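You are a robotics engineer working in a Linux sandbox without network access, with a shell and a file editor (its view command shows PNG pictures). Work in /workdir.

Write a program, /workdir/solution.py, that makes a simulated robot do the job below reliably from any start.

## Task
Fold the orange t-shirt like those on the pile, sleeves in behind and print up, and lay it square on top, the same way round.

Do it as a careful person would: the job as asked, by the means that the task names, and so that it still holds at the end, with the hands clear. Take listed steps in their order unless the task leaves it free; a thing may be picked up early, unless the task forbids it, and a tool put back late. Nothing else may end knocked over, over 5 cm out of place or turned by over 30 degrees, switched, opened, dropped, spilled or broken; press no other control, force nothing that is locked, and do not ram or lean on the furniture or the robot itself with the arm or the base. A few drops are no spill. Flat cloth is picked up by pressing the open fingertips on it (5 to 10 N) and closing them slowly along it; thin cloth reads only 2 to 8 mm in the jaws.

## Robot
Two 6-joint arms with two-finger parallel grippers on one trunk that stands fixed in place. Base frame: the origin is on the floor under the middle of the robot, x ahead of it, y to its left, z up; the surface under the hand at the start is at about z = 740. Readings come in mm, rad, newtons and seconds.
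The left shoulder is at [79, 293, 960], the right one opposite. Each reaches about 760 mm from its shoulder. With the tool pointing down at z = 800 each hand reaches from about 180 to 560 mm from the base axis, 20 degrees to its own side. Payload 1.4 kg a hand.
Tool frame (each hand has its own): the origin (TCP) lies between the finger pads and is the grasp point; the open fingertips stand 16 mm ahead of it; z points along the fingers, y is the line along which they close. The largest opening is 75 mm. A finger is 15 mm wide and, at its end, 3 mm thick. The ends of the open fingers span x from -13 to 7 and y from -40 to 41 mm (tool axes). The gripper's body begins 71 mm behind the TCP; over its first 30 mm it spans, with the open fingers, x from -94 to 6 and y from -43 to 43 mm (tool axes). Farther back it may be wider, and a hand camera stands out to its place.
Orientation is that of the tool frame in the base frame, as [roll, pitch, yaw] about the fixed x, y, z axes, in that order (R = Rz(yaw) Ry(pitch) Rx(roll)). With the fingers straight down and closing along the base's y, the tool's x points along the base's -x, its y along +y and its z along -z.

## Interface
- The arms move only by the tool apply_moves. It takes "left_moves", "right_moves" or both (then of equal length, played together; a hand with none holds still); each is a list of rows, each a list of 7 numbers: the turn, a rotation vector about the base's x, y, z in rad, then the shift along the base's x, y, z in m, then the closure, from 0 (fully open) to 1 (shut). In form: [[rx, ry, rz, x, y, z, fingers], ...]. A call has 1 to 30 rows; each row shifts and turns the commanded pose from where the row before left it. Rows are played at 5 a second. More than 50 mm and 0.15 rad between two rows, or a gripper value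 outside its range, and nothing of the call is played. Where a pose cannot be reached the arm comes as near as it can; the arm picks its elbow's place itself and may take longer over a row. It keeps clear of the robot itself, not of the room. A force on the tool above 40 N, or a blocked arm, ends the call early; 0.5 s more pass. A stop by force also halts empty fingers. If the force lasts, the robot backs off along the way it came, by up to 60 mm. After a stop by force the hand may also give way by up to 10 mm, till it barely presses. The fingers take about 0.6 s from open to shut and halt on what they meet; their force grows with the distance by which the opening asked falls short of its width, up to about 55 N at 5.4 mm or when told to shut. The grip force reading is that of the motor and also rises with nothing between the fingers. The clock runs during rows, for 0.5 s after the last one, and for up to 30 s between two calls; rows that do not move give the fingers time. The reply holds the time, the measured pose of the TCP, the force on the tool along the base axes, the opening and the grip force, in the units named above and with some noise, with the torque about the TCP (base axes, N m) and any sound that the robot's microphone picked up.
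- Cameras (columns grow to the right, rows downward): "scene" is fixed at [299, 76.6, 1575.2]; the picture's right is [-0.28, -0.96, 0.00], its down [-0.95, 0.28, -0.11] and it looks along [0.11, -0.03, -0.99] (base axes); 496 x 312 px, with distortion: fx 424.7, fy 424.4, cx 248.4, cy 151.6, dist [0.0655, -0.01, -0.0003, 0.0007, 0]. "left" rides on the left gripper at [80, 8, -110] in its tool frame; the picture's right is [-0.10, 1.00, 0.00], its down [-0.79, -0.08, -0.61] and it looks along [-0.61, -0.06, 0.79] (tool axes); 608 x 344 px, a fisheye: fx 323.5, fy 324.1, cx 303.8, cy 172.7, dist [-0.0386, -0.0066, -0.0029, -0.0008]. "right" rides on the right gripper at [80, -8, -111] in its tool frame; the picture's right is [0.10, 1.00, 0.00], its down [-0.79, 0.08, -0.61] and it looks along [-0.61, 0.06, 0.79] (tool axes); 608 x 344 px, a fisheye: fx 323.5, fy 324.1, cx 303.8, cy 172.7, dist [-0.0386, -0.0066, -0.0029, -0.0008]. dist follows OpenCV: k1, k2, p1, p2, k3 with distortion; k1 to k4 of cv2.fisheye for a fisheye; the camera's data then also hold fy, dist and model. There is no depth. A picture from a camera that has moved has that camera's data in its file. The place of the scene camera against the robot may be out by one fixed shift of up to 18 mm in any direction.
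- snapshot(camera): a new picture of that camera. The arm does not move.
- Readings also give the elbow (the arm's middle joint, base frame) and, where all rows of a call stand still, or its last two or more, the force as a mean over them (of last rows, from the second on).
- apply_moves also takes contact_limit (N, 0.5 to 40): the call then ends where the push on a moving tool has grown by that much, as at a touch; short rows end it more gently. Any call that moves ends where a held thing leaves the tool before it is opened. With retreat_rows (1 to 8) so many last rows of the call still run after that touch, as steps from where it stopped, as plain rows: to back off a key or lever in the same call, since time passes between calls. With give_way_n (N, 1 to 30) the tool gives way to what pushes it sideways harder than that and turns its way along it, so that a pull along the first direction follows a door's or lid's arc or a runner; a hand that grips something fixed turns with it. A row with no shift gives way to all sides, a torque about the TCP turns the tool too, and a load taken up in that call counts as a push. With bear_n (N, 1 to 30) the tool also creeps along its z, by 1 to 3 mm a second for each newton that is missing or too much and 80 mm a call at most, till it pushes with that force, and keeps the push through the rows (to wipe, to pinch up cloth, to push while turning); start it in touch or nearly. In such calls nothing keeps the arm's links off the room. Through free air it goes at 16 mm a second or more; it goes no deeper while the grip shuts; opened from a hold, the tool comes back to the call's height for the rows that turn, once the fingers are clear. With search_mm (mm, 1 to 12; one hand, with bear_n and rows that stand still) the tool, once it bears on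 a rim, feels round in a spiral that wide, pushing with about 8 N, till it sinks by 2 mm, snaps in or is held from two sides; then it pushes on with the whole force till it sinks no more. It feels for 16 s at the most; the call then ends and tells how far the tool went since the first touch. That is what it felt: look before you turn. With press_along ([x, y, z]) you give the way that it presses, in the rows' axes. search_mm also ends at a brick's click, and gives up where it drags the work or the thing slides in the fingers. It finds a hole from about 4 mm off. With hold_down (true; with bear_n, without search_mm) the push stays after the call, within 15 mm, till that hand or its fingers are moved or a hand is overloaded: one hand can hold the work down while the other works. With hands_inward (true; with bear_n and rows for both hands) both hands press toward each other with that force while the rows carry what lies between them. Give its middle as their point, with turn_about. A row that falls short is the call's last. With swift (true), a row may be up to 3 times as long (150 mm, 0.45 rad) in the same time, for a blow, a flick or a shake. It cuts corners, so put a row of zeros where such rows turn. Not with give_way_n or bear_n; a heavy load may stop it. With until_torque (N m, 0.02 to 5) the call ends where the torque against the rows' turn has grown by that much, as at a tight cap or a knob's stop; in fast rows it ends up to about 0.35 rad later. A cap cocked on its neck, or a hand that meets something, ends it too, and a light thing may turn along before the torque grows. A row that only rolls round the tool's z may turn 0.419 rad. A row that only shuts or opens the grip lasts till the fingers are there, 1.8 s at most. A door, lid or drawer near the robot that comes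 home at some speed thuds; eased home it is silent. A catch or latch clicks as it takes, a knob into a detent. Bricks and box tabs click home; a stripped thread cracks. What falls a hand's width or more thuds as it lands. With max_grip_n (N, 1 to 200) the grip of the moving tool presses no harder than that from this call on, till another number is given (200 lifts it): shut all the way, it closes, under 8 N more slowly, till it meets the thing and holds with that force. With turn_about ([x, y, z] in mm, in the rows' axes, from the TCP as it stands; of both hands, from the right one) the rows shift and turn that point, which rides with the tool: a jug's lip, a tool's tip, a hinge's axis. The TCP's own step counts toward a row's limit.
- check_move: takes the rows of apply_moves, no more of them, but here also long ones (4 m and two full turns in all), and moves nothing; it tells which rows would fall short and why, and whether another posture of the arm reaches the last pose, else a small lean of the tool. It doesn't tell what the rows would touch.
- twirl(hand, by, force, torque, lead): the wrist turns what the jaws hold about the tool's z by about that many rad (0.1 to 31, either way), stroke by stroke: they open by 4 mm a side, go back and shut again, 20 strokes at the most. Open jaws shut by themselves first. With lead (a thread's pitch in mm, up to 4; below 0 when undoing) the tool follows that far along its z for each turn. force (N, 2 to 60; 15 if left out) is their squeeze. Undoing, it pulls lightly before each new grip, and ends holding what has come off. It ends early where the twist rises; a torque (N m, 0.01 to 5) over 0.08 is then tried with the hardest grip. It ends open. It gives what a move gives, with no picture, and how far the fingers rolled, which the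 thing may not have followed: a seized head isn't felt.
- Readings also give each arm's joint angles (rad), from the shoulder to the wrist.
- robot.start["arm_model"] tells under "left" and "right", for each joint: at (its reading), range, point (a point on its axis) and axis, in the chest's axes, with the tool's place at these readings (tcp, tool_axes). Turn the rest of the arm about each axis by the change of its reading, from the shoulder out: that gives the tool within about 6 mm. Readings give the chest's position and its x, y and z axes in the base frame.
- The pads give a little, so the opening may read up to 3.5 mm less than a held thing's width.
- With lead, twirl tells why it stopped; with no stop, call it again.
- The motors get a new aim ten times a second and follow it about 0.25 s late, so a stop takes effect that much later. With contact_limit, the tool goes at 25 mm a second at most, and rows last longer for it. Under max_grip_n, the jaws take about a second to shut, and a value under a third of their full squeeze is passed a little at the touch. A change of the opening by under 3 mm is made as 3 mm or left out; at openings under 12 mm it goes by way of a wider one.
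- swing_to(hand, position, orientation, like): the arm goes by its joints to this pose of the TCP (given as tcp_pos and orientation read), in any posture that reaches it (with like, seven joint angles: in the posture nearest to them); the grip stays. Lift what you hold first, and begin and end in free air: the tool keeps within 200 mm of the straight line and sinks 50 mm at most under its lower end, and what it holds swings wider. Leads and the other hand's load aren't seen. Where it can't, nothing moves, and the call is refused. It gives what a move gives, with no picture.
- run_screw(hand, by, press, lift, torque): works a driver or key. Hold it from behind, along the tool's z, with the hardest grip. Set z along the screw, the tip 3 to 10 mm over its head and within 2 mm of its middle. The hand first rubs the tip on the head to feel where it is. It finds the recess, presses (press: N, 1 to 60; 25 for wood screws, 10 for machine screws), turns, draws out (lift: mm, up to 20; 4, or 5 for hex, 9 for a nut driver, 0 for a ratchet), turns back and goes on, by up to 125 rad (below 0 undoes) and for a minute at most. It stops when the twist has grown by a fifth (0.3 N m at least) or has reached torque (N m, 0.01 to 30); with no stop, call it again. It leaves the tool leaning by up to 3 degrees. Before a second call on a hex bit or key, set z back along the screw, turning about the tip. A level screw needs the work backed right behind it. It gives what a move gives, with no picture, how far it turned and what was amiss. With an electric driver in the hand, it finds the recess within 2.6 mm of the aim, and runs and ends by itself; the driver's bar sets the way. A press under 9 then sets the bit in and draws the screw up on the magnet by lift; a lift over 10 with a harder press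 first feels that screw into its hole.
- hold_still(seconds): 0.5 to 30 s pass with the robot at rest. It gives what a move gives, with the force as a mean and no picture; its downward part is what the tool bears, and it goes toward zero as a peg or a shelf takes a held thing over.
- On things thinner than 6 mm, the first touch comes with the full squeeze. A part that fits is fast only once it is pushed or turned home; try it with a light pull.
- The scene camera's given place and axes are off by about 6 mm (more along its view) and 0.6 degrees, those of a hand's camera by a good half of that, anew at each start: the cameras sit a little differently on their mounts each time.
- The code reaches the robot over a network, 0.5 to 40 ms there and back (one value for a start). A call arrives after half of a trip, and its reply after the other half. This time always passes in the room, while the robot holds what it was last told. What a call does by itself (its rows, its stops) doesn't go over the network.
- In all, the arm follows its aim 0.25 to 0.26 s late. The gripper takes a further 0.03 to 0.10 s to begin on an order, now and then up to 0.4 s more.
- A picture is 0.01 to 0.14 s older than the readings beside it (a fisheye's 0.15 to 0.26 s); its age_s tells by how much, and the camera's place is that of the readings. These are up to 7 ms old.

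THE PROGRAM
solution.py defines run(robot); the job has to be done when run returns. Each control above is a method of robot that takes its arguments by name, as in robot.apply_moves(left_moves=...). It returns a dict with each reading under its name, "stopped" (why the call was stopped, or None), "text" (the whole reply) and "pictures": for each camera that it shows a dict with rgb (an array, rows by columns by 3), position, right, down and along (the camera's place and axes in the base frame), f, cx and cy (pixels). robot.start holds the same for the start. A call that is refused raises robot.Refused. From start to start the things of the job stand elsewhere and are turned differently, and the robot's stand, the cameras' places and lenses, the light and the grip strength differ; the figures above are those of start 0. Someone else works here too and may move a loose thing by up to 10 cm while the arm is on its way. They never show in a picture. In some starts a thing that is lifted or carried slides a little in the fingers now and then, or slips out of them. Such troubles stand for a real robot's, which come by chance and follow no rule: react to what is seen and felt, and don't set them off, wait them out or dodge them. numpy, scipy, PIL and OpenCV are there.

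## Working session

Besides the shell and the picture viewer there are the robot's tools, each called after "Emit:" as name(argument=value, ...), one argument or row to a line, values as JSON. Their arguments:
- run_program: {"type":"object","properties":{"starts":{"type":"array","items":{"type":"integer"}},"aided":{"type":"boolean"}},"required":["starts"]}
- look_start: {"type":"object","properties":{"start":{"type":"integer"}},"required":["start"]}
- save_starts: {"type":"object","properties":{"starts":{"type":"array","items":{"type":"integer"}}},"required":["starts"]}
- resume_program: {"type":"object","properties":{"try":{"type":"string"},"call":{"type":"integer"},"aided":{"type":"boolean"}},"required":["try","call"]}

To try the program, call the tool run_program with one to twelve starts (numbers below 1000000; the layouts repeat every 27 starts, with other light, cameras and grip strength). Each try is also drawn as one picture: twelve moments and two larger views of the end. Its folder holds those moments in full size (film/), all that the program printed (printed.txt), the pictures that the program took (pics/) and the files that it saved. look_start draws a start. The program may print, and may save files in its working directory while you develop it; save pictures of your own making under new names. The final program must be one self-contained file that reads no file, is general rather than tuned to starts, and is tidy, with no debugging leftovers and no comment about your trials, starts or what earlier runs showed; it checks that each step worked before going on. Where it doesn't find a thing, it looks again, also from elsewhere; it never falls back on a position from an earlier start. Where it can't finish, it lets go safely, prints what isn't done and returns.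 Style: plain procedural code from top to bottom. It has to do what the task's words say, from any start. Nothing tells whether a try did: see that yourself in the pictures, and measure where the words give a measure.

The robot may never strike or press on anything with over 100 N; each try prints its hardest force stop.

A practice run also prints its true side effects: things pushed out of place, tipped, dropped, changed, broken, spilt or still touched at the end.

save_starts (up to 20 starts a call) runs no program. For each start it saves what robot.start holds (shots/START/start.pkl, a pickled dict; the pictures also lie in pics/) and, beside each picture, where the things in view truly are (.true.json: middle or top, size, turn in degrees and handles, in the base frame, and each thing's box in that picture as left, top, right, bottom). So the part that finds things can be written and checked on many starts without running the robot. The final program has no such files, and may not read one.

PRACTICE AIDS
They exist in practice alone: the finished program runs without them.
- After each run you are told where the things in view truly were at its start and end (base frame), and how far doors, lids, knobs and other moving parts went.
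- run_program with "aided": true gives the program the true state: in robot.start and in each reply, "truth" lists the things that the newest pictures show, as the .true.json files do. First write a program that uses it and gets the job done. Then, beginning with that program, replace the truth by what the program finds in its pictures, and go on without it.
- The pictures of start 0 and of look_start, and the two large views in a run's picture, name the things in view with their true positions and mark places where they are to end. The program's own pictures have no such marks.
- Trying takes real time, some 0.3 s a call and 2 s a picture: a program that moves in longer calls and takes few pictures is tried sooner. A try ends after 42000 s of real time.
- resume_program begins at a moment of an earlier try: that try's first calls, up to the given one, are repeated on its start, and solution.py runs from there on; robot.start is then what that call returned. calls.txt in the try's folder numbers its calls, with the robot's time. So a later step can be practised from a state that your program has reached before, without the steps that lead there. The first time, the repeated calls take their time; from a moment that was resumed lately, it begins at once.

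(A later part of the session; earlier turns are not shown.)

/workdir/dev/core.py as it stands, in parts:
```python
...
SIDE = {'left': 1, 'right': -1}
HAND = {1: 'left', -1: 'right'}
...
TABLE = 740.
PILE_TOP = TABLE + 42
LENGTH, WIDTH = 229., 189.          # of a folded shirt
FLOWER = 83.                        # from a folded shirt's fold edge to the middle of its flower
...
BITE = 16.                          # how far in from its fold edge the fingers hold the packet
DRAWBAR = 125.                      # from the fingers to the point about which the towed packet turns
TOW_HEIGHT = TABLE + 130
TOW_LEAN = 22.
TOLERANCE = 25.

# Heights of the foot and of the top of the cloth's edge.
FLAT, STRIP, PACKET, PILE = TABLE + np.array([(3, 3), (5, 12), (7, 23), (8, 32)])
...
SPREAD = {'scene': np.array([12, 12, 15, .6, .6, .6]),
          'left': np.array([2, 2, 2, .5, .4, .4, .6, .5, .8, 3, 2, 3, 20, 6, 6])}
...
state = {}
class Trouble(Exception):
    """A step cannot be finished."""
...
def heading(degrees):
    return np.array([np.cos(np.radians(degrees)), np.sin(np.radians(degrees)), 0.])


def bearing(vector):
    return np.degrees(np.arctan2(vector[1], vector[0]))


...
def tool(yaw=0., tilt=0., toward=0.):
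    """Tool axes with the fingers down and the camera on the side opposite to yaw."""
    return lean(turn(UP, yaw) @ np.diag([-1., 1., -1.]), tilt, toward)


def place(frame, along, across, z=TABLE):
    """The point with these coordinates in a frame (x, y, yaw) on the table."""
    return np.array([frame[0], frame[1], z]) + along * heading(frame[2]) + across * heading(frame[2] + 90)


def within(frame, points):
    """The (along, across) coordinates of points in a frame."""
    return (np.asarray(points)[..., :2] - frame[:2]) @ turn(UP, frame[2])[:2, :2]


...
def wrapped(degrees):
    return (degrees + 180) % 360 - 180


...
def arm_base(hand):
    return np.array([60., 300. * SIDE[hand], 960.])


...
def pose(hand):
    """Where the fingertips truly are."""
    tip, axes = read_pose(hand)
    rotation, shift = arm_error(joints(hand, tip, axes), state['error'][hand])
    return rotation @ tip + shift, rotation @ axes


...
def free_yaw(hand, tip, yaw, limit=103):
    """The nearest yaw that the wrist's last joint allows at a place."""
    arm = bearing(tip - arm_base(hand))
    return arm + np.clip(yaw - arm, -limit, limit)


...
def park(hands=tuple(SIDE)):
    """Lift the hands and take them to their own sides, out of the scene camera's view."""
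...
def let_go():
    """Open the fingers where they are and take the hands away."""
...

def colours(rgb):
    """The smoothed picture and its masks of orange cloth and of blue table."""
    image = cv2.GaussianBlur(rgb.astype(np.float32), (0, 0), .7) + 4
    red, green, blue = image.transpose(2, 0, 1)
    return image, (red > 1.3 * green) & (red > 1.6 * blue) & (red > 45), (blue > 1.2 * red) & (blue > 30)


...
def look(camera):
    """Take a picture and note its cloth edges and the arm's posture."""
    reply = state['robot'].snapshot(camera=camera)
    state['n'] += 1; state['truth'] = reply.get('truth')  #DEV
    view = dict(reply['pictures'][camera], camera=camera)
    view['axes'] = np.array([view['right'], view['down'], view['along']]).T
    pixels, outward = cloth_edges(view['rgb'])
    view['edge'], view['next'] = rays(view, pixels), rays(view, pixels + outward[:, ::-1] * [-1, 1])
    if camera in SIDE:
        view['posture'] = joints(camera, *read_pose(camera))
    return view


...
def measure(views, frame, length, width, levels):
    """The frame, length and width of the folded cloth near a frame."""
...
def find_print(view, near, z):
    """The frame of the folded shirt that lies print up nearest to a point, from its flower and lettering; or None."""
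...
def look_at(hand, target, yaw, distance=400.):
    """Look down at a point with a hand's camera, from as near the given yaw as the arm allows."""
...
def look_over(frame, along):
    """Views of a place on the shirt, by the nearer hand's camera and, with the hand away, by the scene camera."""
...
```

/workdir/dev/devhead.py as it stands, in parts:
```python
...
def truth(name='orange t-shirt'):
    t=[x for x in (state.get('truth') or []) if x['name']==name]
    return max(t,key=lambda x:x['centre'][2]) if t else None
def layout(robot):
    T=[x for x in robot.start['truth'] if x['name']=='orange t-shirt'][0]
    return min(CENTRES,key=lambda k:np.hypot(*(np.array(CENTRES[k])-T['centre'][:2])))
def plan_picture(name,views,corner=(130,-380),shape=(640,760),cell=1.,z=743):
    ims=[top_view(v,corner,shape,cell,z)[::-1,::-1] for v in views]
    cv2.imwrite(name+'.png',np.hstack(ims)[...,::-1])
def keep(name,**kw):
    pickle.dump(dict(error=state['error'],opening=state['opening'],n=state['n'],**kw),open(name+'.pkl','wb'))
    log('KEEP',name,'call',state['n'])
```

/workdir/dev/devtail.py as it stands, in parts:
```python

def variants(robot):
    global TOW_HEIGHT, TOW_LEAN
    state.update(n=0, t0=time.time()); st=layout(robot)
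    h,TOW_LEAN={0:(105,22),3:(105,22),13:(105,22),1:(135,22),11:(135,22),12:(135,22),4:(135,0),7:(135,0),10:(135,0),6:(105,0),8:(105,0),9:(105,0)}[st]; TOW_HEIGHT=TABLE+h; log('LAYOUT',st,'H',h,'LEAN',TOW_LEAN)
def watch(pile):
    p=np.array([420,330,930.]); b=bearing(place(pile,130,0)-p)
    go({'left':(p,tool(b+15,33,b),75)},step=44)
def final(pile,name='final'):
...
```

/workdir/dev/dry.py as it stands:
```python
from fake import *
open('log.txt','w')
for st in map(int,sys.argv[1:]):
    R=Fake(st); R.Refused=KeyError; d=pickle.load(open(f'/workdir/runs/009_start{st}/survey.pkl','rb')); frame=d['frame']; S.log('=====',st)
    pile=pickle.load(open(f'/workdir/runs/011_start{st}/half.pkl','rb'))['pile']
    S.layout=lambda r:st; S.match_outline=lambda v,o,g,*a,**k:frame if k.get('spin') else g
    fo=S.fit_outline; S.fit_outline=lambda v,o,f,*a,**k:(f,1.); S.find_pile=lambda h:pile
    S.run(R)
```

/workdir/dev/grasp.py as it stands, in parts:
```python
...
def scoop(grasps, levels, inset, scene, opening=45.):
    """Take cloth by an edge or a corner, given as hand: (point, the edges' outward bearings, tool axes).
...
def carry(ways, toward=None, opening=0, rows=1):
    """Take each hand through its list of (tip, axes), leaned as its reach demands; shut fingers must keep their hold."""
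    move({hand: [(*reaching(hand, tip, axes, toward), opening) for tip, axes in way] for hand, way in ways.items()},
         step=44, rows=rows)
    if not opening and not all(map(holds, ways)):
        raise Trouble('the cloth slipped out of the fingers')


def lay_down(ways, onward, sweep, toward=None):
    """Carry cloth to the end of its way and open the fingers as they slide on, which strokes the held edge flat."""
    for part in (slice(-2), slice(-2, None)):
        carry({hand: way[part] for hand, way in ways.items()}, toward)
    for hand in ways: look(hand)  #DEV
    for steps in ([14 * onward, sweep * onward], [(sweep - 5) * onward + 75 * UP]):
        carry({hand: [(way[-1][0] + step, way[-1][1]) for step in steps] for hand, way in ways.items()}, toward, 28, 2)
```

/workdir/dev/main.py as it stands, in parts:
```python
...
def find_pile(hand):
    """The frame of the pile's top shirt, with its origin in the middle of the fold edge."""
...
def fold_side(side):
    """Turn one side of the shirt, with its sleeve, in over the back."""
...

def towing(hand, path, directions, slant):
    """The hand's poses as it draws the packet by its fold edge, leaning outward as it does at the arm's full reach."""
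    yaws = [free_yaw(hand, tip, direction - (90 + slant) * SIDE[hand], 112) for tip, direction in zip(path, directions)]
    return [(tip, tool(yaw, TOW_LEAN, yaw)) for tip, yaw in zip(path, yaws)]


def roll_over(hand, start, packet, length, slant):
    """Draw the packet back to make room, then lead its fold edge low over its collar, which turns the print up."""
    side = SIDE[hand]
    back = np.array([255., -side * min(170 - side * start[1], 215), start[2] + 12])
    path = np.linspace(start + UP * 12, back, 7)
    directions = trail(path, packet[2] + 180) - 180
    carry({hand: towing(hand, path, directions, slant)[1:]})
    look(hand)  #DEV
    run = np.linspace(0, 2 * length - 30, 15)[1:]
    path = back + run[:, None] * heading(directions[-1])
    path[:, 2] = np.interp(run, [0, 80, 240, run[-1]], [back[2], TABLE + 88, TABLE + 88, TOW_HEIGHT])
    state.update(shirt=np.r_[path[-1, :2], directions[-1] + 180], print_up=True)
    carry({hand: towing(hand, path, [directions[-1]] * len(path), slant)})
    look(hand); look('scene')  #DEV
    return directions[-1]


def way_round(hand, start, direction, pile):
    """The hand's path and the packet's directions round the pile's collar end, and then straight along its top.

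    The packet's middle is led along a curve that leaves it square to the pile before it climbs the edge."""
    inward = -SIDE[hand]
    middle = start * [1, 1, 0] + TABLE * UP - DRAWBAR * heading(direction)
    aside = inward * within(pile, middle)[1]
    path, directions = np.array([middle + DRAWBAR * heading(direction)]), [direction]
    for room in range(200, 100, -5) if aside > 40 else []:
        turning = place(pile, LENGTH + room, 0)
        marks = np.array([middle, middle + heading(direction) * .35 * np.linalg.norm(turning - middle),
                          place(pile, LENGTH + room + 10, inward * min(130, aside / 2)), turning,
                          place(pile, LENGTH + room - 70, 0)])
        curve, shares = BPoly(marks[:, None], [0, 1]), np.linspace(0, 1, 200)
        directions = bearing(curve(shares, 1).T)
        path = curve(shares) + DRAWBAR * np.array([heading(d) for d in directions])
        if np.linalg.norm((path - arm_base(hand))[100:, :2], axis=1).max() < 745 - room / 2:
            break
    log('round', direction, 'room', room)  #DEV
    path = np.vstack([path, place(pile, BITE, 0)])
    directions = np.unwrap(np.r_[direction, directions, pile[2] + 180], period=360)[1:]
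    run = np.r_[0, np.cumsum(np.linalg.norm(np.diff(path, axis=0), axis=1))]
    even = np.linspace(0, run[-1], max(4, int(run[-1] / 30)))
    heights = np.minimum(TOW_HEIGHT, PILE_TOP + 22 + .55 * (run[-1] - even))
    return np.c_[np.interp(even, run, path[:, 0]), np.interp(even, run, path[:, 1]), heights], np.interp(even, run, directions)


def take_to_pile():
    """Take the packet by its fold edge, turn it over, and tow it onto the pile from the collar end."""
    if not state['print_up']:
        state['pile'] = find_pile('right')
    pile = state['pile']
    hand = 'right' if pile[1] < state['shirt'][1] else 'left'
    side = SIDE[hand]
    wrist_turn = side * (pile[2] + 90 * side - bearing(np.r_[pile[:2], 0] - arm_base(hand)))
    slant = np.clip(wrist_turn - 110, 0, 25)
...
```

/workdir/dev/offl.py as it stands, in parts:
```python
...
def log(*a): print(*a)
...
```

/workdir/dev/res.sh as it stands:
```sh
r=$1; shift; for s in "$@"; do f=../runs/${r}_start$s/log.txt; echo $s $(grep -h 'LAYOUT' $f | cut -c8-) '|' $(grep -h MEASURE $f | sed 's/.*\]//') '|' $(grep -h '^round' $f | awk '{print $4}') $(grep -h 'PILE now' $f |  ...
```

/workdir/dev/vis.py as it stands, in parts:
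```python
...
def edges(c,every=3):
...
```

```bash
cd /workdir/dev; cat > t_wb.py <<'E'
import cv2,glob,numpy as np,sys
def est(rgb):
    pixels = cv2.blur(rgb, (5, 5))[::4, ::4].reshape(-1, 3) + 4.
    pixels = pixels[pixels.sum(1) > 150]
    tints = np.log(pixels / pixels[:, :1])
    return np.median(tints[tints[:, 2] >= np.percentile(tints[:, 2], 85)], 0)
for d in sorted(glob.glob('/workdir/runs/013_start*')):
    o=d[-7:]
    for cam in ('scene','left','right'):
        E=np.array([est(cv2.imread(f)[...,::-1].copy()) for f in sorted(glob.glob(d+'/pics/*_%s.png'%cam))])
        o+=' | %s n%d %.2f %.2f %.2f'%(cam[0],len(E),E[:,2].min(),np.median(E[:,2]),E[:,2].max())
    print(o)
E
python3 t_wb.py; cat offl.py fake.py sheet.py
```

```text
start54 | s n13 0.37 0.37 0.38 | l n18 0.36 0.40 0.41 | r n24 0.29 0.37 0.38
start55 | s n13 0.34 0.35 0.35 | l n18 0.35 0.37 0.39 | r n26 0.38 0.42 0.43
start57 | s n13 0.38 0.40 0.40 | l n16 0.33 0.35 0.35 | r n26 0.32 0.36 0.37
start58 | s n13 0.40 0.42 0.42 | l n18 0.39 0.42 0.43 | r n26 0.30 0.35 0.36
start60 | s n13 0.34 0.35 0.35 | l n18 0.40 0.41 0.43 | r n24 0.35 0.44 0.44
start61 | s n13 0.47 0.49 0.49 | l n18 0.47 0.50 0.52 | r n24 0.08 0.49 0.50
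start62 | s n13 0.30 0.33 0.34 | l n18 0.34 0.34 0.36 | r n26 0.28 0.33 0.33
start63 | s n13 0.36 0.39 0.39 | l n18 0.46 0.48 0.49 | r n24 0.38 0.41 0.43
start64 | s n13 0.37 0.39 0.39 | l n18 0.34 0.38 0.39 | r n24 0.40 0.44 0.46
start65 | s n13 0.39 0.40 0.40 | l n18 0.43 0.45 0.47 | r n24 0.35 0.43 0.44
start66 | s n10 0.45 0.46 0.46 | l n25 0.34 0.36 0.37 | r n27 -0.06 0.01 0.01
start67 | s n13 0.41 0.42 0.43 | l n16 0.41 0.46 0.48 | r n26 0.35 0.46 0.48
import glob,json,numpy as np,cv2,sys,pickle
for f in ('devhead.py','core.py','grasp.py'): exec(open('/workdir/dev/'+f).read())
def log(*a): print(*a)
def load(run,st,call):
    D=(glob.glob(f'/workdir/runs/{run}_start{st}')+glob.glob(f'/workdir/runs/{run}_start{st}_*'))[0]
    calls=[int(l.split()[0]) for l in open(D+'/calls.txt') if 'snapshot' in l]; pics=[p for p in sorted(glob.glob(D+'/pics/*.png')) if '/000_' not in p]
    calls=calls[len(calls)-len(pics):]; f=pics[calls.index(call) if call>0 else call]
    v=json.load(open(f[:-4]+'.json')); v['rgb']=cv2.imread(f)[...,::-1].copy(); v['camera']=cam=f[:-4].split('_')[-1]; v['axes']=np.array([v['right'],v['down'],v['along']]).T; v['position']=np.array(v['position'])
    px,o=cloth_edges(v['rgb']); v['edge'],v['next']=rays(v,px),rays(v,px+o[:,::-1]*[-1,1])
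    if cam in SIDE:
        s=SIDE[cam]; M=np.array([[-.1*s,1,0],[-.79,-.08*s,-.61],[-.61,-.06*s,.79]]).T; U,_,V=np.linalg.svd(v['axes']@M.T); R=U@V
        v['posture']=joints(cam,v['position']-R@[80,8*s,-110]+R@TIP,R)
    return v
def kept(run,st,name='half'):
    D=(glob.glob(f'/workdir/runs/{run}_start{st}')+glob.glob(f'/workdir/runs/{run}_start{st}_*'))[0]
    d=pickle.load(open(f'{D}/{name}.pkl','rb')); state['error']=d['error']; return d
# dry run with a kinematic stand-in robot: catches code errors, prints poses
import sys,pickle,importlib.util,os,numpy as np
os.makedirs('/workdir/tmp/dry',exist_ok=True); os.chdir('/workdir/tmp/dry')
sp=importlib.util.spec_from_file_location('S','/workdir/solution.py'); S=importlib.util.module_from_spec(sp); sp.loader.exec_module(S)
from scipy.spatial.transform import Rotation as Rot
class Fake:
    def __init__(s,st):
        s.start=pickle.load(open(f'/workdir/shots/{st}/start.pkl','rb')); s.r={k:v for k,v in s.start.items() if k!='pictures'}; s.r['text']=''; s.r['stopped']=None; s.rows=0
    def apply_moves(s,**kw):
        for h in ('left','right'):
            for row in kw.get(h+'_moves',[]):
                assert np.linalg.norm(row[:3])<=.15 and np.linalg.norm(row[3:6])<=.05,row
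                s.r[h+'_tcp_pos']=np.array(s.r[h+'_tcp_pos'])+1000*np.array(row[3:6])
                s.r[h+'_orientation']=(Rot.from_rotvec(row[:3])*Rot.from_euler('xyz',s.r[h+'_orientation'])).as_euler('xyz')
                s.r[h+'_opening']=max(3,round(75*(1-row[6])))
                tip,ax=S.read_pose(h) if S.state['reading'] is s.r else (None,None)
                if tip is not None:
                    P,A=S.joints(h,tip,ax); q6=np.degrees(np.arccos(-ax[:,0]@A[4])); span=np.linalg.norm(P[3]-P[1])
                    if q6>116 or span>503 or tip[0]<200: S.log('   ?? limit',h,tip.round(),'q6',round(q6),'span',round(span))
            if 'bear_n' in kw and h+'_moves' in kw: s.r[h+'_tcp_pos'][2]+=745-S.read_pose(h)[0][2]
        s.r['clock']+=.2*max(len(v) for k,v in kw.items() if k.endswith('moves'))+.5
        return s.r
    def hold_still(s,**kw): return s.r
    def snapshot(s,camera):
        p=dict(s.start['pictures'][camera]); p['rgb']=np.zeros_like(p['rgb']); return {'pictures':{camera:p}}
import sys,glob,os
from PIL import Image, ImageDraw
# sheet.py run height 'name[:x0,y0,x1,y1];...' starts...
run=sys.argv[1]; H=int(sys.argv[2]); specs=sys.argv[3].split(';'); tiles=[]
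for st in sys.argv[4:]:
    D=glob.glob(f'/workdir/runs/{run}_start{st}')+glob.glob(f'/workdir/runs/{run}_start{st}_*'); row=[]
    for sp in specs:
        nm,*b=sp.split(':'); f=f'{D[0]}/{nm}.png'
        if not os.path.exists(f): continue
        i=Image.open(f).convert('RGB')
        if b: i=i.crop([int(x) for x in b[0].split(',')])
        i=i.resize((int(i.width*H/i.height),H),Image.LANCZOS); ImageDraw.Draw(i).text((3,3),f'{st} {nm}',fill=(255,255,0)); row.append(i)
    if row: tiles.append(row)
w=max(sum(i.width for i in r) for r in tiles); per=min(len(tiles),max(1,1800//w)); W=Image.new('RGB',(w*per,H*((len(tiles)+per-1)//per)))
for k,r in enumerate(tiles):
    x=w*(k%per)
    for i in r: W.paste(i,(x,H*(k//per))); x+=i.width
W.save('/workdir/tmp/m.png')
```

```bash
cd /workdir/dev; mkdir -p old13; cp core.py grasp.py main.py devtail.py old13/; python3 - <<'E'
s=open('core.py').read()
s=s.replace("""TOW_HEIGHT = TABLE + 130
TOW_LEAN = 22.
TOLERANCE = 25.
""","""TOW_HEIGHT = TABLE + 105
TOLERANCE = 25.
TABLE_TINT = np.array([-.24, 0, .16])   # logarithm of the table's red, green and blue over its green
""")
s=s.replace('''def colours(rgb):
''','''def balanced(camera, rgb):
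    """The picture without its camera's colour cast, judged by the table, which is the bluest thing in view."""
    pixels = cv2.blur(rgb, (5, 5))[::4, ::4].reshape(-1, 3) + 4.
    brightness = pixels.sum(1)
    tints = np.log(pixels / pixels[:, 1:2])[brightness >= min(150, np.median(brightness))]
    blueness = tints[:, 2] - tints[:, 0]
    state['tints'][camera].append(np.median(tints[blueness >= np.percentile(blueness, 85)], 0))
    return np.clip(rgb * np.exp(TABLE_TINT - np.median(state['tints'][camera], 0)), 0, 255).astype(np.uint8)


def colours(rgb):
''')
s=s.replace("""    view = dict(reply['pictures'][camera], camera=camera)
""","""    view = dict(reply['pictures'][camera], camera=camera)
    view['rgb'] = balanced(camera, view['rgb'])
""")
open('core.py','w').write(s)

s=open('main.py').read()
a=s.index('def towing'); b=s.index('def roll_over')
s=s[:a]+'''def towing(hand, path, directions, slant):
    """The hand's poses as it draws the packet by its fold edge in these directions."""
    return [(tip, tool(free_yaw(hand, tip, direction - (90 + slant) * SIDE[hand], 112)))
            for tip, direction in zip(path, directions)]


'''+s[b:]
s=s.replace("""    state.update(shirt=np.r_[path[-1, :2], directions[-1] + 180], print_up=True)
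""","""    state.update(shirt=np.r_[path[-1, :2], directions[-1] + 180], turned=True)
""")
s=s.replace("    log('round', direction, 'room', room)  #DEV","    log('round', direction, 'room', locals().get('room'))  #DEV")
s=s.replace("place(pile, BITE, 0)])","place(pile, 0, 0)])")
a=s.index('def take_to_pile')
s=s[:a]+'''def find_packet(pile):
    """The folded shirt's frame and length, whether its print is up, and the scene camera's view of it."""
    park()
    views = look_over(state['shirt'], LENGTH / 2)
    plan_picture('packet', views, corner=place(state['shirt'], 115, 0)[:2] - 200, shape=(400, 400), z=752); log(truth())  #DEV
    printed = find_print(views[0], place(state['shirt'], FLOWER, 0), PACKET[1])
    print_up = printed is not None and np.linalg.norm(printed[:2] - pile[:2]) > LENGTH / 2
    if state['turned'] and not print_up:
        state['shirt'] = state['packet']
    packet, length, width = measure(views, printed if print_up else state['shirt'], LENGTH, WIDTH, PACKET)
    keep('half', frame=packet, pile=pile, length=length, width=width)  #DEV
    if abs(length - LENGTH) > 2 * TOLERANCE or abs(width - WIDTH) > 2 * TOLERANCE:
        raise Trouble('the folded shirt is not the right size')
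    state['shirt'] = state['packet'] = packet
    return packet, length, print_up, views[-1]


def take_to_pile():
    """Take the packet by its fold edge, turn its print up, and tow it onto the pile from the collar end."""
    if not state['turned']:
        state['pile'] = find_pile('right')
    pile = state['pile']
    packet, length, print_up, scene = find_packet(pile)
    hand = 'right' if pile[1] < packet[1] else 'left'
    side = SIDE[hand]
    wrist_turn = side * (pile[2] + 90 * side - bearing(np.r_[pile[:2], 0] - arm_base(hand)))
    slant = np.clip(wrist_turn - 110, 0, 25)
    log('slant', slant)  #DEV
    inward = packet[2] - side * slant
    axes = tool(wrapped(inward + 180 * print_up) - 90 * side, 11, inward)
    grasp = place(packet, 0, side * BITE * np.tan(np.radians(slant))), [inward + 180], axes
    start = scoop({hand: grasp}, PACKET, 20, scene, 40)[1][hand]
    direction = wrapped(packet[2] + 180) if print_up else roll_over(hand, start, packet, length, slant)
    watch(pile)  #DEV
    path, directions = way_round(hand, pose(hand)[0], direction, np.r_[place(pile, 0, -7 * side)[:2], pile[2]])
    way = towing(hand, path, directions, slant)[1:]
    for part in (way[:-12], way[-12:-9], way[-9:-6]): carry({hand: part}); look('left'); look(hand)  #DEV
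    way = way[-6:]  #DEV
    lay_down({hand: way}, -heading(pile[2]), 35)
    final(pile)  #DEV


def check_pile():
    """Make sure that the shirt on top shows its print in the middle and keeps to the pile's edges."""
    pile = state['pile']
    middle = place(pile, 100, 0, PILE_TOP + 20)
    view = look_at(HAND[np.sign(pile[1])], middle, pile[2])
    park()
    top = find_print(view, middle, middle[2])
    log('CHECK print', None if top is None else (within(pile, place(top, FLOWER, 0)) - [FLOWER, 0], wrapped(top[2] - pile[2])))  #DEV
    if top is None or abs(wrapped(top[2] - pile[2])) > 30:
        raise Trouble('its print does not show the right way round')
    if abs(within(pile, place(top, FLOWER, 0)) - [FLOWER, 0]).max() > TOLERANCE:
        raise Trouble('it does not lie square on the pile')


def run(robot):
    state.update(robot=robot, reading=robot.start, folded=[], turned=False, tints={camera: [] for camera in SPREAD},
                 opening={hand: robot.start[hand + '_opening'] for hand in SIDE})
    variants(robot)  #DEV
    steps = [('finding the shirt', survey), ('folding in the right side', lambda: fold_side(-1)),
             ('folding in the left side', lambda: fold_side(1)), ('folding the shirt in half', fold_half),
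             ('taking the shirt to the pile', take_to_pile), ('leaving the shirt square on the pile', check_pile)]
    for number, (name, step) in enumerate(steps):
        for _ in range(3):
            try:
                log('STEP', name)  #DEV
                step()
                break
            except (Trouble, robot.Refused) as trouble:
                print(f'Trouble in {name}: {trouble}')
                log('TROUBLE', trouble)  #DEV
                let_go()
        else:
            print('Not done:', ', '.join(name for name, _ in steps[number:]))
            return
    print('The shirt lies folded on the pile.')
'''
open('main.py','w').write(s)
s=open('devtail.py').read()
a=s.index('def variants'); b=s.index('def watch')
s=s[:a]+'''def variants(robot):
    state.update(n=0, t0=time.time()); st=layout(robot); log('LAYOUT',st)
'''+s[b:]
open('devtail.py','w').write(s)
s=open('offl.py').read()
s=s.replace("v['camera']=cam=f[:-4].split('_')[-1];","v['camera']=cam=f[:-4].split('_')[-1]; state['tints']={cam:[]}; v['rgb']=balanced(cam,v['rgb']);")
open('offl.py','w').write(s)
E
sh mk.sh core.py grasp.py main.py devtail.py; python3 dry.py 0 1 3 4 6 7 8 9 10 11 12 13 2>&1 | sort | uniq -c; grep -c '??' ../tmp/dry/log.txt; grep '??' ../tmp/dry/log.txt | head -5; cat t_pile.py
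```

```text
     12 Not done: leaving the shirt square on the pile
     36 Trouble in leaving the shirt square on the pile: its print does not show the right way round
15
   ?? limit right [ 197. -236.  804.] q6 105 span 153
   ?? limit right [ 199. -237.  842.] q6 105 span 181
   ?? limit right [ 200. -472.  804.] q6 17 span 261
   ?? limit left [198. -53. 836.] q6 84 span 351
   ?? limit left [191. -94. 828.] q6 89 span 372
exec(open('offl.py').read()); PILE_TOP=780; FLOWER=84; exec(open('pile.py').read())
im=np.zeros((900,750,3),np.uint8); P=[]
for st in (0,1,3,4,6,7,8,9,10,11,12,13):
    d=kept('010',st); v=load('010',st,24); p=d['pile']; f=find_print(v)
    pts,n,t=edge_points(v,p,770); ok=(abs(pts[:,0]-115)<150)&(abs(pts[:,1])<120)
    if f is None: print(st,None); continue
    o=within(p,place(f,FLOWER,0)); print(st,o.round(1),round(f[2]-p[2],1)); P.append(pts[ok]-(o-[84,0]))
    for q in P[-1]: cv2.circle(im,(int(375-3*q[1]),int(800-3*q[0])),2,(50+st*15,255-st*15,200),-1)
P=np.vstack(P)
for u in range(0,230,25): s=abs(P[:,0]-u)<10; print(u,np.median(P[s&(P[:,1]>70),1]).round(),np.median(P[s&(P[:,1]<-70),1]).round())
for v in range(-80,81,16): s=abs(P[:,1]-v)<5; print('v',v,np.median(P[s&(P[:,0]<30),0]).round(),np.median(P[s&(P[:,0]>180),0]).round())
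```

```bash
cd /workdir/dev; grep -E '=====|\?\?' ../tmp/dry/log.txt | awk '/=====/{s=$2} /\?\?/{print s,$0}' | cut -c1-70; grep -h -B1 '!!' ../runs/013_start*/log.txt | cut -c1-170 | head -40
```

```text
4    ?? limit right [ 197. -236.  804.] q6 105 span 153
4    ?? limit right [ 199. -237.  842.] q6 105 span 181
8    ?? limit right [ 200. -472.  804.] q6 17 span 261
13    ?? limit left [198. -53. 836.] q6 84 span 351
13    ?? limit left [191. -94. 828.] q6 89 span 372
13    ?? limit left [191. -94. 794.] q6 89 span 365
13    ?? limit left [191. -94. 778.] q6 89 span 363
13    ?? limit left [191. -94. 752.] q6 89 span 361
13    ?? limit left [191. -94. 752.] q6 89 span 361
13    ?? limit left [191. -94. 752.] q6 89 span 361
13    ?? limit left [191. -94. 752.] q6 89 span 361
13    ?? limit left [191. -94. 752.] q6 89 span 361
13    ?? limit left [191. -94. 752.] q6 89 span 361
13    ?? limit left [195. -96. 745.] q6 89 span 365
13    ?? limit left [198. -99. 745.] q6 89 span 369
 c116 watch t=131/1268 |l [414 335 930] e=[-6  5  0] re=3 tilt=32 op=75.0
   !! left hand OOR: row 15 (row 15: joint 4 at its end (1 is at the shoulder); short by 4.0 mm and 0.035 rad)
```

Emit:
run_program(
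  starts=[81,82,84,85,87,88,89,90,91,92,93,94],
  aided=true,
)

```text
start 81: the program ran to its end; ended at 153 s after 135 calls; force stops 0; side effects: none; picture: runs/014_start81/film.png
truly, at the start (base frame, mm): orange t-shirt middle [529.0, -1.0, 742.0], its own corners (two of the hem, then the upper outer ends) [[313.0, -188.0, 742.0], [284.0, 144.0, 742.0], [621.0, 260.0, 743.0], [666.0, -243.0, 743.0]], the middle of its top edge [731.0, 17.0, 742.0], 100% lying open; folded orange t-shirt middle [452.0, -438.0, 771.0], turned -90.0 degrees; folded orange t-shirt middle [462.0, -435.0, 750.0], turned -93.0 degrees
truly, at the end (base frame, mm): orange t-shirt middle [435.0, -434.0, 795.0], its own corners (two of the hem, then the upper outer ends) [[496.0, -357.0, 788.0], [491.0, -508.0, 786.0], [490.0, -384.0, 790.0], [480.0, -462.0, 790.0]], the middle of its top edge [558.0, -437.0, 783.0], 29% lying open; folded orange t-shirt middle [452.0, -438.0, 771.0], turned -90.0 degrees; folded orange t-shirt middle [462.0, -435.0, 750.0], turned -93.0 degrees
The shirt lies folded on the pile.

start 82: the program ran to its end; ended at 157 s after 141 calls; force stops 0; side effects: none; picture: runs/014_start82/film.png
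truly, at the start (base frame, mm): orange t-shirt middle [456.0, -15.0, 742.0], its own corners (two of the hem, then the upper outer ends) [[227.0, -185.0, 742.0], [222.0, 148.0, 742.0], [567.0, 239.0, 743.0], [574.0, -266.0, 743.0]], the middle of its top edge [659.0, -12.0, 742.0], 100% lying open; folded orange t-shirt middle [452.0, -388.0, 771.0], turned -83.0 degrees; folded orange t-shirt middle [464.0, -379.0, 750.0], turned -86.0 degrees
truly, at the end (base frame, mm): orange t-shirt middle [433.0, -394.0, 797.0], its own corners (two of the hem, then the upper outer ends) [[505.0, -314.0, 783.0], [507.0, -427.0, 787.0], [482.0, -347.0, 805.0], [472.0, -415.0, 793.0]], the middle of its top edge [548.0, -366.0, 792.0], 29% lying open; folded orange t-shirt middle [438.0, -389.0, 771.0], turned -81.0 degrees; folded orange t-shirt middle [463.0, -379.0, 750.0], turned -85.0 degrees
The shirt lies folded on the pile.

start 84: the program ran to its end; ended at 159 s after 141 calls; force stops 0; side effects: none; picture: runs/014_start84/film.png
truly, at the start (base frame, mm): orange t-shirt middle [475.0, -42.0, 742.0], its own corners (two of the hem, then the upper outer ends) [[223.0, -175.0, 742.0], [268.0, 155.0, 742.0], [623.0, 193.0, 743.0], [554.0, -307.0, 743.0]], the middle of its top edge [676.0, -69.0, 742.0], 100% lying open; folded orange t-shirt middle [448.0, -455.0, 771.0], turned -102.0 degrees; folded orange t-shirt middle [458.0, -456.0, 750.0], turned -105.0 degrees
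truly, at the end (base frame, mm): orange t-shirt middle [431.0, -456.0, 796.0], its own corners (two of the hem, then the upper outer ends) [[524.0, -433.0, 799.0], [468.0, -542.0, 787.0], [485.0, -433.0, 800.0], [462.0, -512.0, 793.0]], the middle of its top edge [548.0, -455.0, 783.0], 29% lying open; folded orange t-shirt middle [445.0, -454.0, 771.0], turned -102.0 degrees; folded orange t-shirt middle [458.0, -456.0, 750.0], turned -105.0 degrees
The shirt lies folded on the pile.

start 85: the program ran to its end; ended at 172 s after 155 calls; force stops 0; side effects: none; picture: runs/014_start85/film.png
truly, at the start (base frame, mm): orange t-shirt middle [440.0, 63.0, 742.0], its own corners (two of the hem, then the upper outer ends) [[203.0, -96.0, 742.0], [214.0, 237.0, 742.0], [563.0, 312.0, 743.0], [547.0, -193.0, 743.0]], the middle of its top edge [643.0, 57.0, 742.0], 100% lying open; folded orange t-shirt middle [333.0, -307.0, 771.0], turned -114.0 degrees; folded orange t-shirt middle [342.0, -303.0, 750.0], turned -117.0 degrees
truly, at the end (base frame, mm): orange t-shirt middle [318.0, -279.0, 797.0], its own corners (two of the hem, then the upper outer ends) [[411.0, -270.0, 798.0], [373.0, -385.0, 795.0], [359.0, -247.0, 803.0], [345.0, -332.0, 791.0]], the middle of its top edge [429.0, -309.0, 783.0], 27% lying open; folded orange t-shirt middle [332.0, -307.0, 771.0], turned -114.0 degrees; folded orange t-shirt middle [342.0, -303.0, 750.0], turned -117.0 degrees
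Trouble in leaving the shirt square on the pile: its print does not show the right way round
Trouble in leaving the shirt square on the pile: its print does not show the right way round
Trouble in leaving the shirt square on the pile: its print does not show the right way round
Not done: leaving the shirt square on the pile

start 87: the program ran to its end; ended at 156 s after 135 calls; force stops 0; side effects: none; picture: runs/014_start87/film.png
truly, at the start (base frame, mm): orange t-shirt middle [473.0, 43.0, 742.0], its own corners (two of the hem, then the upper outer ends) [[268.0, -156.0, 742.0], [220.0, 174.0, 742.0], [550.0, 309.0, 743.0], [624.0, -190.0, 743.0]], the middle of its top edge [674.0, 73.0, 742.0], 100% lying open; folded orange t-shirt middle [395.0, -462.0, 771.0], turned -58.0 degrees; folded orange t-shirt middle [401.0, -457.0, 750.0], turned -61.0 degrees
truly, at the end (base frame, mm): orange t-shirt middle [378.0, -473.0, 796.0], its own corners (two of the hem, then the upper outer ends) [[396.0, -373.0, 788.0], [477.0, -502.0, 787.0], [407.0, -412.0, 795.0], [414.0, -466.0, 789.0]], the middle of its top edge [488.0, -421.0, 783.0], 29% lying open; folded orange t-shirt middle [394.0, -463.0, 771.0], turned -58.0 degrees; folded orange t-shirt middle [400.0, -457.0, 750.0], turned -61.0 degrees
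The shirt lies folded on the pile.

start 88: the program ran to its end; ended at 168 s after 149 calls; force stops 0; side effects: none; picture: runs/014_start88/film.png
truly, at the start (base frame, mm): orange t-shirt middle [524.0, 19.0, 742.0], its own corners (two of the hem, then the upper outer ends) [[275.0, -120.0, 742.0], [313.0, 211.0, 742.0], [667.0, 257.0, 743.0], [610.0, -244.0, 743.0]], the middle of its top edge [726.0, -4.0, 742.0], 100% lying open; folded orange t-shirt middle [420.0, -399.0, 771.0], turned -101.0 degrees; folded orange t-shirt middle [430.0, -401.0, 750.0], turned -103.0 degrees
truly, at the end (base frame, mm): orange t-shirt middle [405.0, -388.0, 796.0], its own corners (two of the hem, then the upper outer ends) [[488.0, -339.0, 788.0], [453.0, -445.0, 787.0], [446.0, -363.0, 797.0], [456.0, -429.0, 795.0]], the middle of its top edge [533.0, -392.0, 788.0], 30% lying open; folded orange t-shirt middle [415.0, -398.0, 771.0], turned -100.0 degrees; folded orange t-shirt middle [430.0, -401.0, 750.0], turned -103.0 degrees
Trouble in leaving the shirt square on the pile: it does not lie square on the pile
Trouble in leaving the shirt square on the pile: it does not lie square on the pile
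Trouble in leaving the shirt square on the pile: it does not lie square on the pile
Not done: leaving the shirt square on the pile

start 89: the program ran to its end; ended at 152 s after 135 calls; force stops 0; side effects: none; picture: runs/014_start89/film.png
truly, at the start (base frame, mm): orange t-shirt middle [449.0, 44.0, 742.0], its own corners (two of the hem, then the upper outer ends) [[194.0, -84.0, 742.0], [246.0, 245.0, 742.0], [602.0, 276.0, 743.0], [523.0, -223.0, 743.0]], the middle of its top edge [649.0, 13.0, 742.0], 100% lying open; folded orange t-shirt middle [354.0, -437.0, 771.0], turned -69.0 degrees; folded orange t-shirt middle [362.0, -428.0, 750.0], turned -72.0 degrees
truly, at the end (base frame, mm): orange t-shirt middle [329.0, -442.0, 792.0], its own corners (two of the hem, then the upper outer ends) [[367.0, -312.0, 773.0], [427.0, -475.0, 787.0], [348.0, -383.0, 787.0], [383.0, -463.0, 793.0]], the middle of its top edge [439.0, -410.0, 783.0], 31% lying open; folded orange t-shirt middle [354.0, -437.0, 771.0], turned -69.0 degrees; folded orange t-shirt middle [362.0, -428.0, 750.0], turned -72.0 degrees
The shirt lies folded on the pile.

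start 90: the program ran to its end; ended at 157 s after 135 calls; force stops 0; side effects: none; picture: runs/014_start90/film.png
truly, at the start (base frame, mm): orange t-shirt middle [486.0, 3.0, 742.0], its own corners (two of the hem, then the upper outer ends) [[311.0, -223.0, 742.0], [217.0, 97.0, 742.0], [524.0, 277.0, 743.0], [668.0, -207.0, 743.0]], the middle of its top edge [680.0, 60.0, 742.0], 100% lying open; folded orange t-shirt middle [433.0, -415.0, 771.0], turned -73.0 degrees; folded orange t-shirt middle [442.0, -404.0, 750.0], turned -76.0 degrees
truly, at the end (base frame, mm): orange t-shirt middle [413.0, -417.0, 794.0], its own corners (two of the hem, then the upper outer ends) [[444.0, -305.0, 777.0], [545.0, -470.0, 797.0], [430.0, -363.0, 788.0], [458.0, -433.0, 790.0]], the middle of its top edge [519.0, -385.0, 783.0], 30% lying open; folded orange t-shirt middle [433.0, -415.0, 771.0], turned -73.0 degrees; folded orange t-shirt middle [442.0, -404.0, 750.0], turned -76.0 degrees
The shirt lies folded on the pile.

start 91: the program ran to its end; ended at 170 s after 155 calls; force stops 0; side effects: none; picture: runs/014_start91/film.png
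truly, at the start (base frame, mm): orange t-shirt middle [513.0, 11.0, 742.0], its own corners (two of the hem, then the upper outer ends) [[337.0, -214.0, 742.0], [244.0, 106.0, 742.0], [553.0, 285.0, 743.0], [693.0, -200.0, 743.0]], the middle of its top edge [708.0, 67.0, 742.0], 100% lying open; folded orange t-shirt middle [450.0, -448.0, 771.0], turned -98.0 degrees; folded orange t-shirt middle [460.0, -452.0, 750.0], turned -101.0 degrees
truly, at the end (base frame, mm): orange t-shirt middle [440.0, -444.0, 798.0], its own corners (two of the hem, then the upper outer ends) [[523.0, -386.0, 783.0], [517.0, -490.0, 795.0], [468.0, -404.0, 800.0], [462.0, -451.0, 799.0]], the middle of its top edge [556.0, -441.0, 791.0], 29% lying open; folded orange t-shirt middle [450.0, -448.0, 771.0], turned -98.0 degrees; folded orange t-shirt middle [460.0, -452.0, 750.0], turned -101.0 degrees
Trouble in leaving the shirt square on the pile: it does not lie square on the pile
Trouble in leaving the shirt square on the pile: it does not lie square on the pile
Trouble in leaving the shirt square on the pile: it does not lie square on the pile
Not done: leaving the shirt square on the pile

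start 92: the program ran to its end; ended at 169 s after 143 calls; force stops 0; side effects: none; picture: runs/014_start92/film.png
truly, at the start (base frame, mm): orange t-shirt middle [453.0, 130.0, 742.0], its own corners (two of the hem, then the upper outer ends) [[197.0, 4.0, 742.0], [252.0, 333.0, 742.0], [608.0, 360.0, 743.0], [524.0, -138.0, 743.0]], the middle of its top edge [653.0, 96.0, 742.0], 100% lying open; folded orange t-shirt middle [461.0, -357.0, 771.0], turned -104.0 degrees; folded orange t-shirt middle [470.0, -357.0, 750.0], turned -107.0 degrees
truly, at the end (base frame, mm): orange t-shirt middle [438.0, -347.0, 797.0], its own corners (two of the hem, then the upper outer ends) [[542.0, -332.0, 783.0], [509.0, -407.0, 787.0], [480.0, -299.0, 797.0], [479.0, -376.0, 792.0]], the middle of its top edge [553.0, -345.0, 794.0], 27% lying open; folded orange t-shirt middle [460.0, -357.0, 771.0], turned -104.0 degrees; folded orange t-shirt middle [470.0, -357.0, 750.0], turned -107.0 degrees
The shirt lies folded on the pile.

start 93: the program ran to its end; ended at 173 s after 152 calls; force stops 0; side effects: none; picture: runs/014_start93/film.png
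truly, at the start (base frame, mm): orange t-shirt middle [496.0, 42.0, 742.0], its own corners (two of the hem, then the upper outer ends) [[235.0, -74.0, 742.0], [303.0, 252.0, 742.0], [660.0, 266.0, 743.0], [557.0, -229.0, 743.0]], the middle of its top edge [695.0, 1.0, 742.0], 100% lying open; folded orange t-shirt middle [501.0, -375.0, 771.0], turned -96.0 degrees; folded orange t-shirt middle [511.0, -378.0, 750.0], turned -99.0 degrees
truly, at the end (base frame, mm): orange t-shirt middle [494.0, -373.0, 795.0], its own corners (two of the hem, then the upper outer ends) [[566.0, -354.0, 791.0], [537.0, -439.0, 787.0], [551.0, -336.0, 796.0], [548.0, -415.0, 797.0]], the middle of its top edge [615.0, -349.0, 778.0], 29% lying open; folded orange t-shirt middle [493.0, -372.0, 771.0], turned -95.0 degrees; folded orange t-shirt middle [510.0, -377.0, 750.0], turned -99.0 degrees
Trouble in leaving the shirt square on the pile: it does not lie square on the pile
Trouble in leaving the shirt square on the pile: it does not lie square on the pile
Trouble in leaving the shirt square on the pile: it does not lie square on the pile
Not done: leaving the shirt square on the pile

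start 94: the program ran to its end; ended at 171 s after 139 calls; force stops 0; side effects: none; picture: runs/014_start94/film.png
truly, at the start (base frame, mm): orange t-shirt middle [438.0, -129.0, 742.0], its own corners (two of the hem, then the upper outer ends) [[251.0, -344.0, 742.0], [175.0, -19.0, 742.0], [492.0, 143.0, 743.0], [607.0, -348.0, 743.0]], the middle of its top edge [635.0, -82.0, 742.0], 100% lying open; folded orange t-shirt middle [382.0, -509.0, 771.0], turned -82.0 degrees; folded orange t-shirt middle [394.0, -499.0, 750.0], turned -85.0 degrees
truly, at the end (base frame, mm): orange t-shirt middle [354.0, -514.0, 794.0], its own corners (two of the hem, then the upper outer ends) [[450.0, -438.0, 788.0], [461.0, -588.0, 783.0], [386.0, -460.0, 792.0], [386.0, -536.0, 790.0]], the middle of its top edge [459.0, -508.0, 785.0], 28% lying open; folded orange t-shirt middle [382.0, -509.0, 771.0], turned -82.0 degrees; folded orange t-shirt middle [394.0, -499.0, 750.0], turned -85.0 degrees
The shirt lies folded on the pile.
```

```bash
cd /workdir/dev; S="81 82 84 85 87 88 89 90 91 92 93 94"; sh res.sh 014 $S; for s in $S; do echo $s $(grep -h -m1 CHECK ../runs/014_start$s/log.txt); done; python3 sheet.py 014 290 'packet:0,0,400,400;final' $S
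```

```text
81 0 | 427 179 209 188 | 155 [4. 4.] -0.6 [[2,89],[-6,-76],[214,-86],[210,101]] neck [220. 1.] top 828.0
82 1 | 428 197 212 208 | 155 [-15. 4.] 1.1 [[29,81],[9,-93],[223,-90],[222,89]] neck [227. 6.] top 819.0
84 3 | 423 187 210 197 | 140 [-5. 4.] -0.2 [[-5,-74],[214,-89],[213,90],[22,68]] neck [215. 20.] top 829.0
85 4 | 425 195 205 210 | 200 [ 5. -5.] 1.4 [[0,-16],[210,-60],[212,78],[-18,96]] neck [204. 38.] top 851.0
87 6 | 428 185 209 185 | 200 [-6. 20.] 0.0 [[1,87],[1,-61],[192,-111],[217,87]] neck [216. -14.] top 846.0
88 7 | 424 181 219 193 | 175 [4. 6.] 0.7 [[0,-82],[230,-71],[211,116],[6,82]] neck [230. 26.] top 819.0
89 8 | 422 195 212 211 | 200 [11. -5.] 0.9 [[-5,96],[0,-94],[208,-81],[189,103]] neck [204. -5.] top 820.0
90 9 | 426 193 204 203 | 190 [11. 5.] -0.6 [[-10,81],[11,-93],[203,-96],[187,112]] neck [206. 4.] top 822.0
91 10 | 429 197 211 217 | 145 [-4. 4.] -1.1 [[12,72],[22,-101],[226,-71],[203,111]] neck [218. 22.] top 824.0
92 11 | 427 189 208 203 | 155 [4. 7.] -0.7 [[7,-92],[211,-61],[175,117],[-24,26]] neck [202. 34.] top 818.0
93 12 | 425 182 220 194 | 120 [-10. 4.] 0.7 [[14,71],[17,-91],[243,-75],[219,106]] neck [234. 34.] top 818.0
94 13 | 426 182 197 200 | 195 [4. 6.] -0.1 [[3,94],[-15,-82],[171,-115],[191,88]] neck [191. -10.] top 818.0
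81 CHECK print (array([17.6, -2.5]), np.float64(0.09820541820931794))
82 CHECK print (array([14.8, -4.9]), np.float64(1.4290746231691855))
84 CHECK print (array([18., 12.]), np.float64(-2.9429225172032147))
85 CHECK print None
87 CHECK print (array([17. , -0.5]), np.float64(-13.40167973138179))
88 CHECK print (array([27.7, 10.5]), np.float64(4.223884337711354))
89 CHECK print (array([ 3.9, -5.7]), np.float64(-10.640575637890151))
90 CHECK print (array([ 5.8, -1.4]), np.float64(5.318955233445507))
91 CHECK print (array([31.3, 3. ]), np.float64(3.754624729348933))
92 CHECK print (array([ 7.2, 10.2]), np.float64(1.8446092511686345))
93 CHECK print (array([33.9, 11.5]), np.float64(7.827774305064395))
94 CHECK print (array([-12.6, 3.4]), np.float64(-2.8317398141782633))
```

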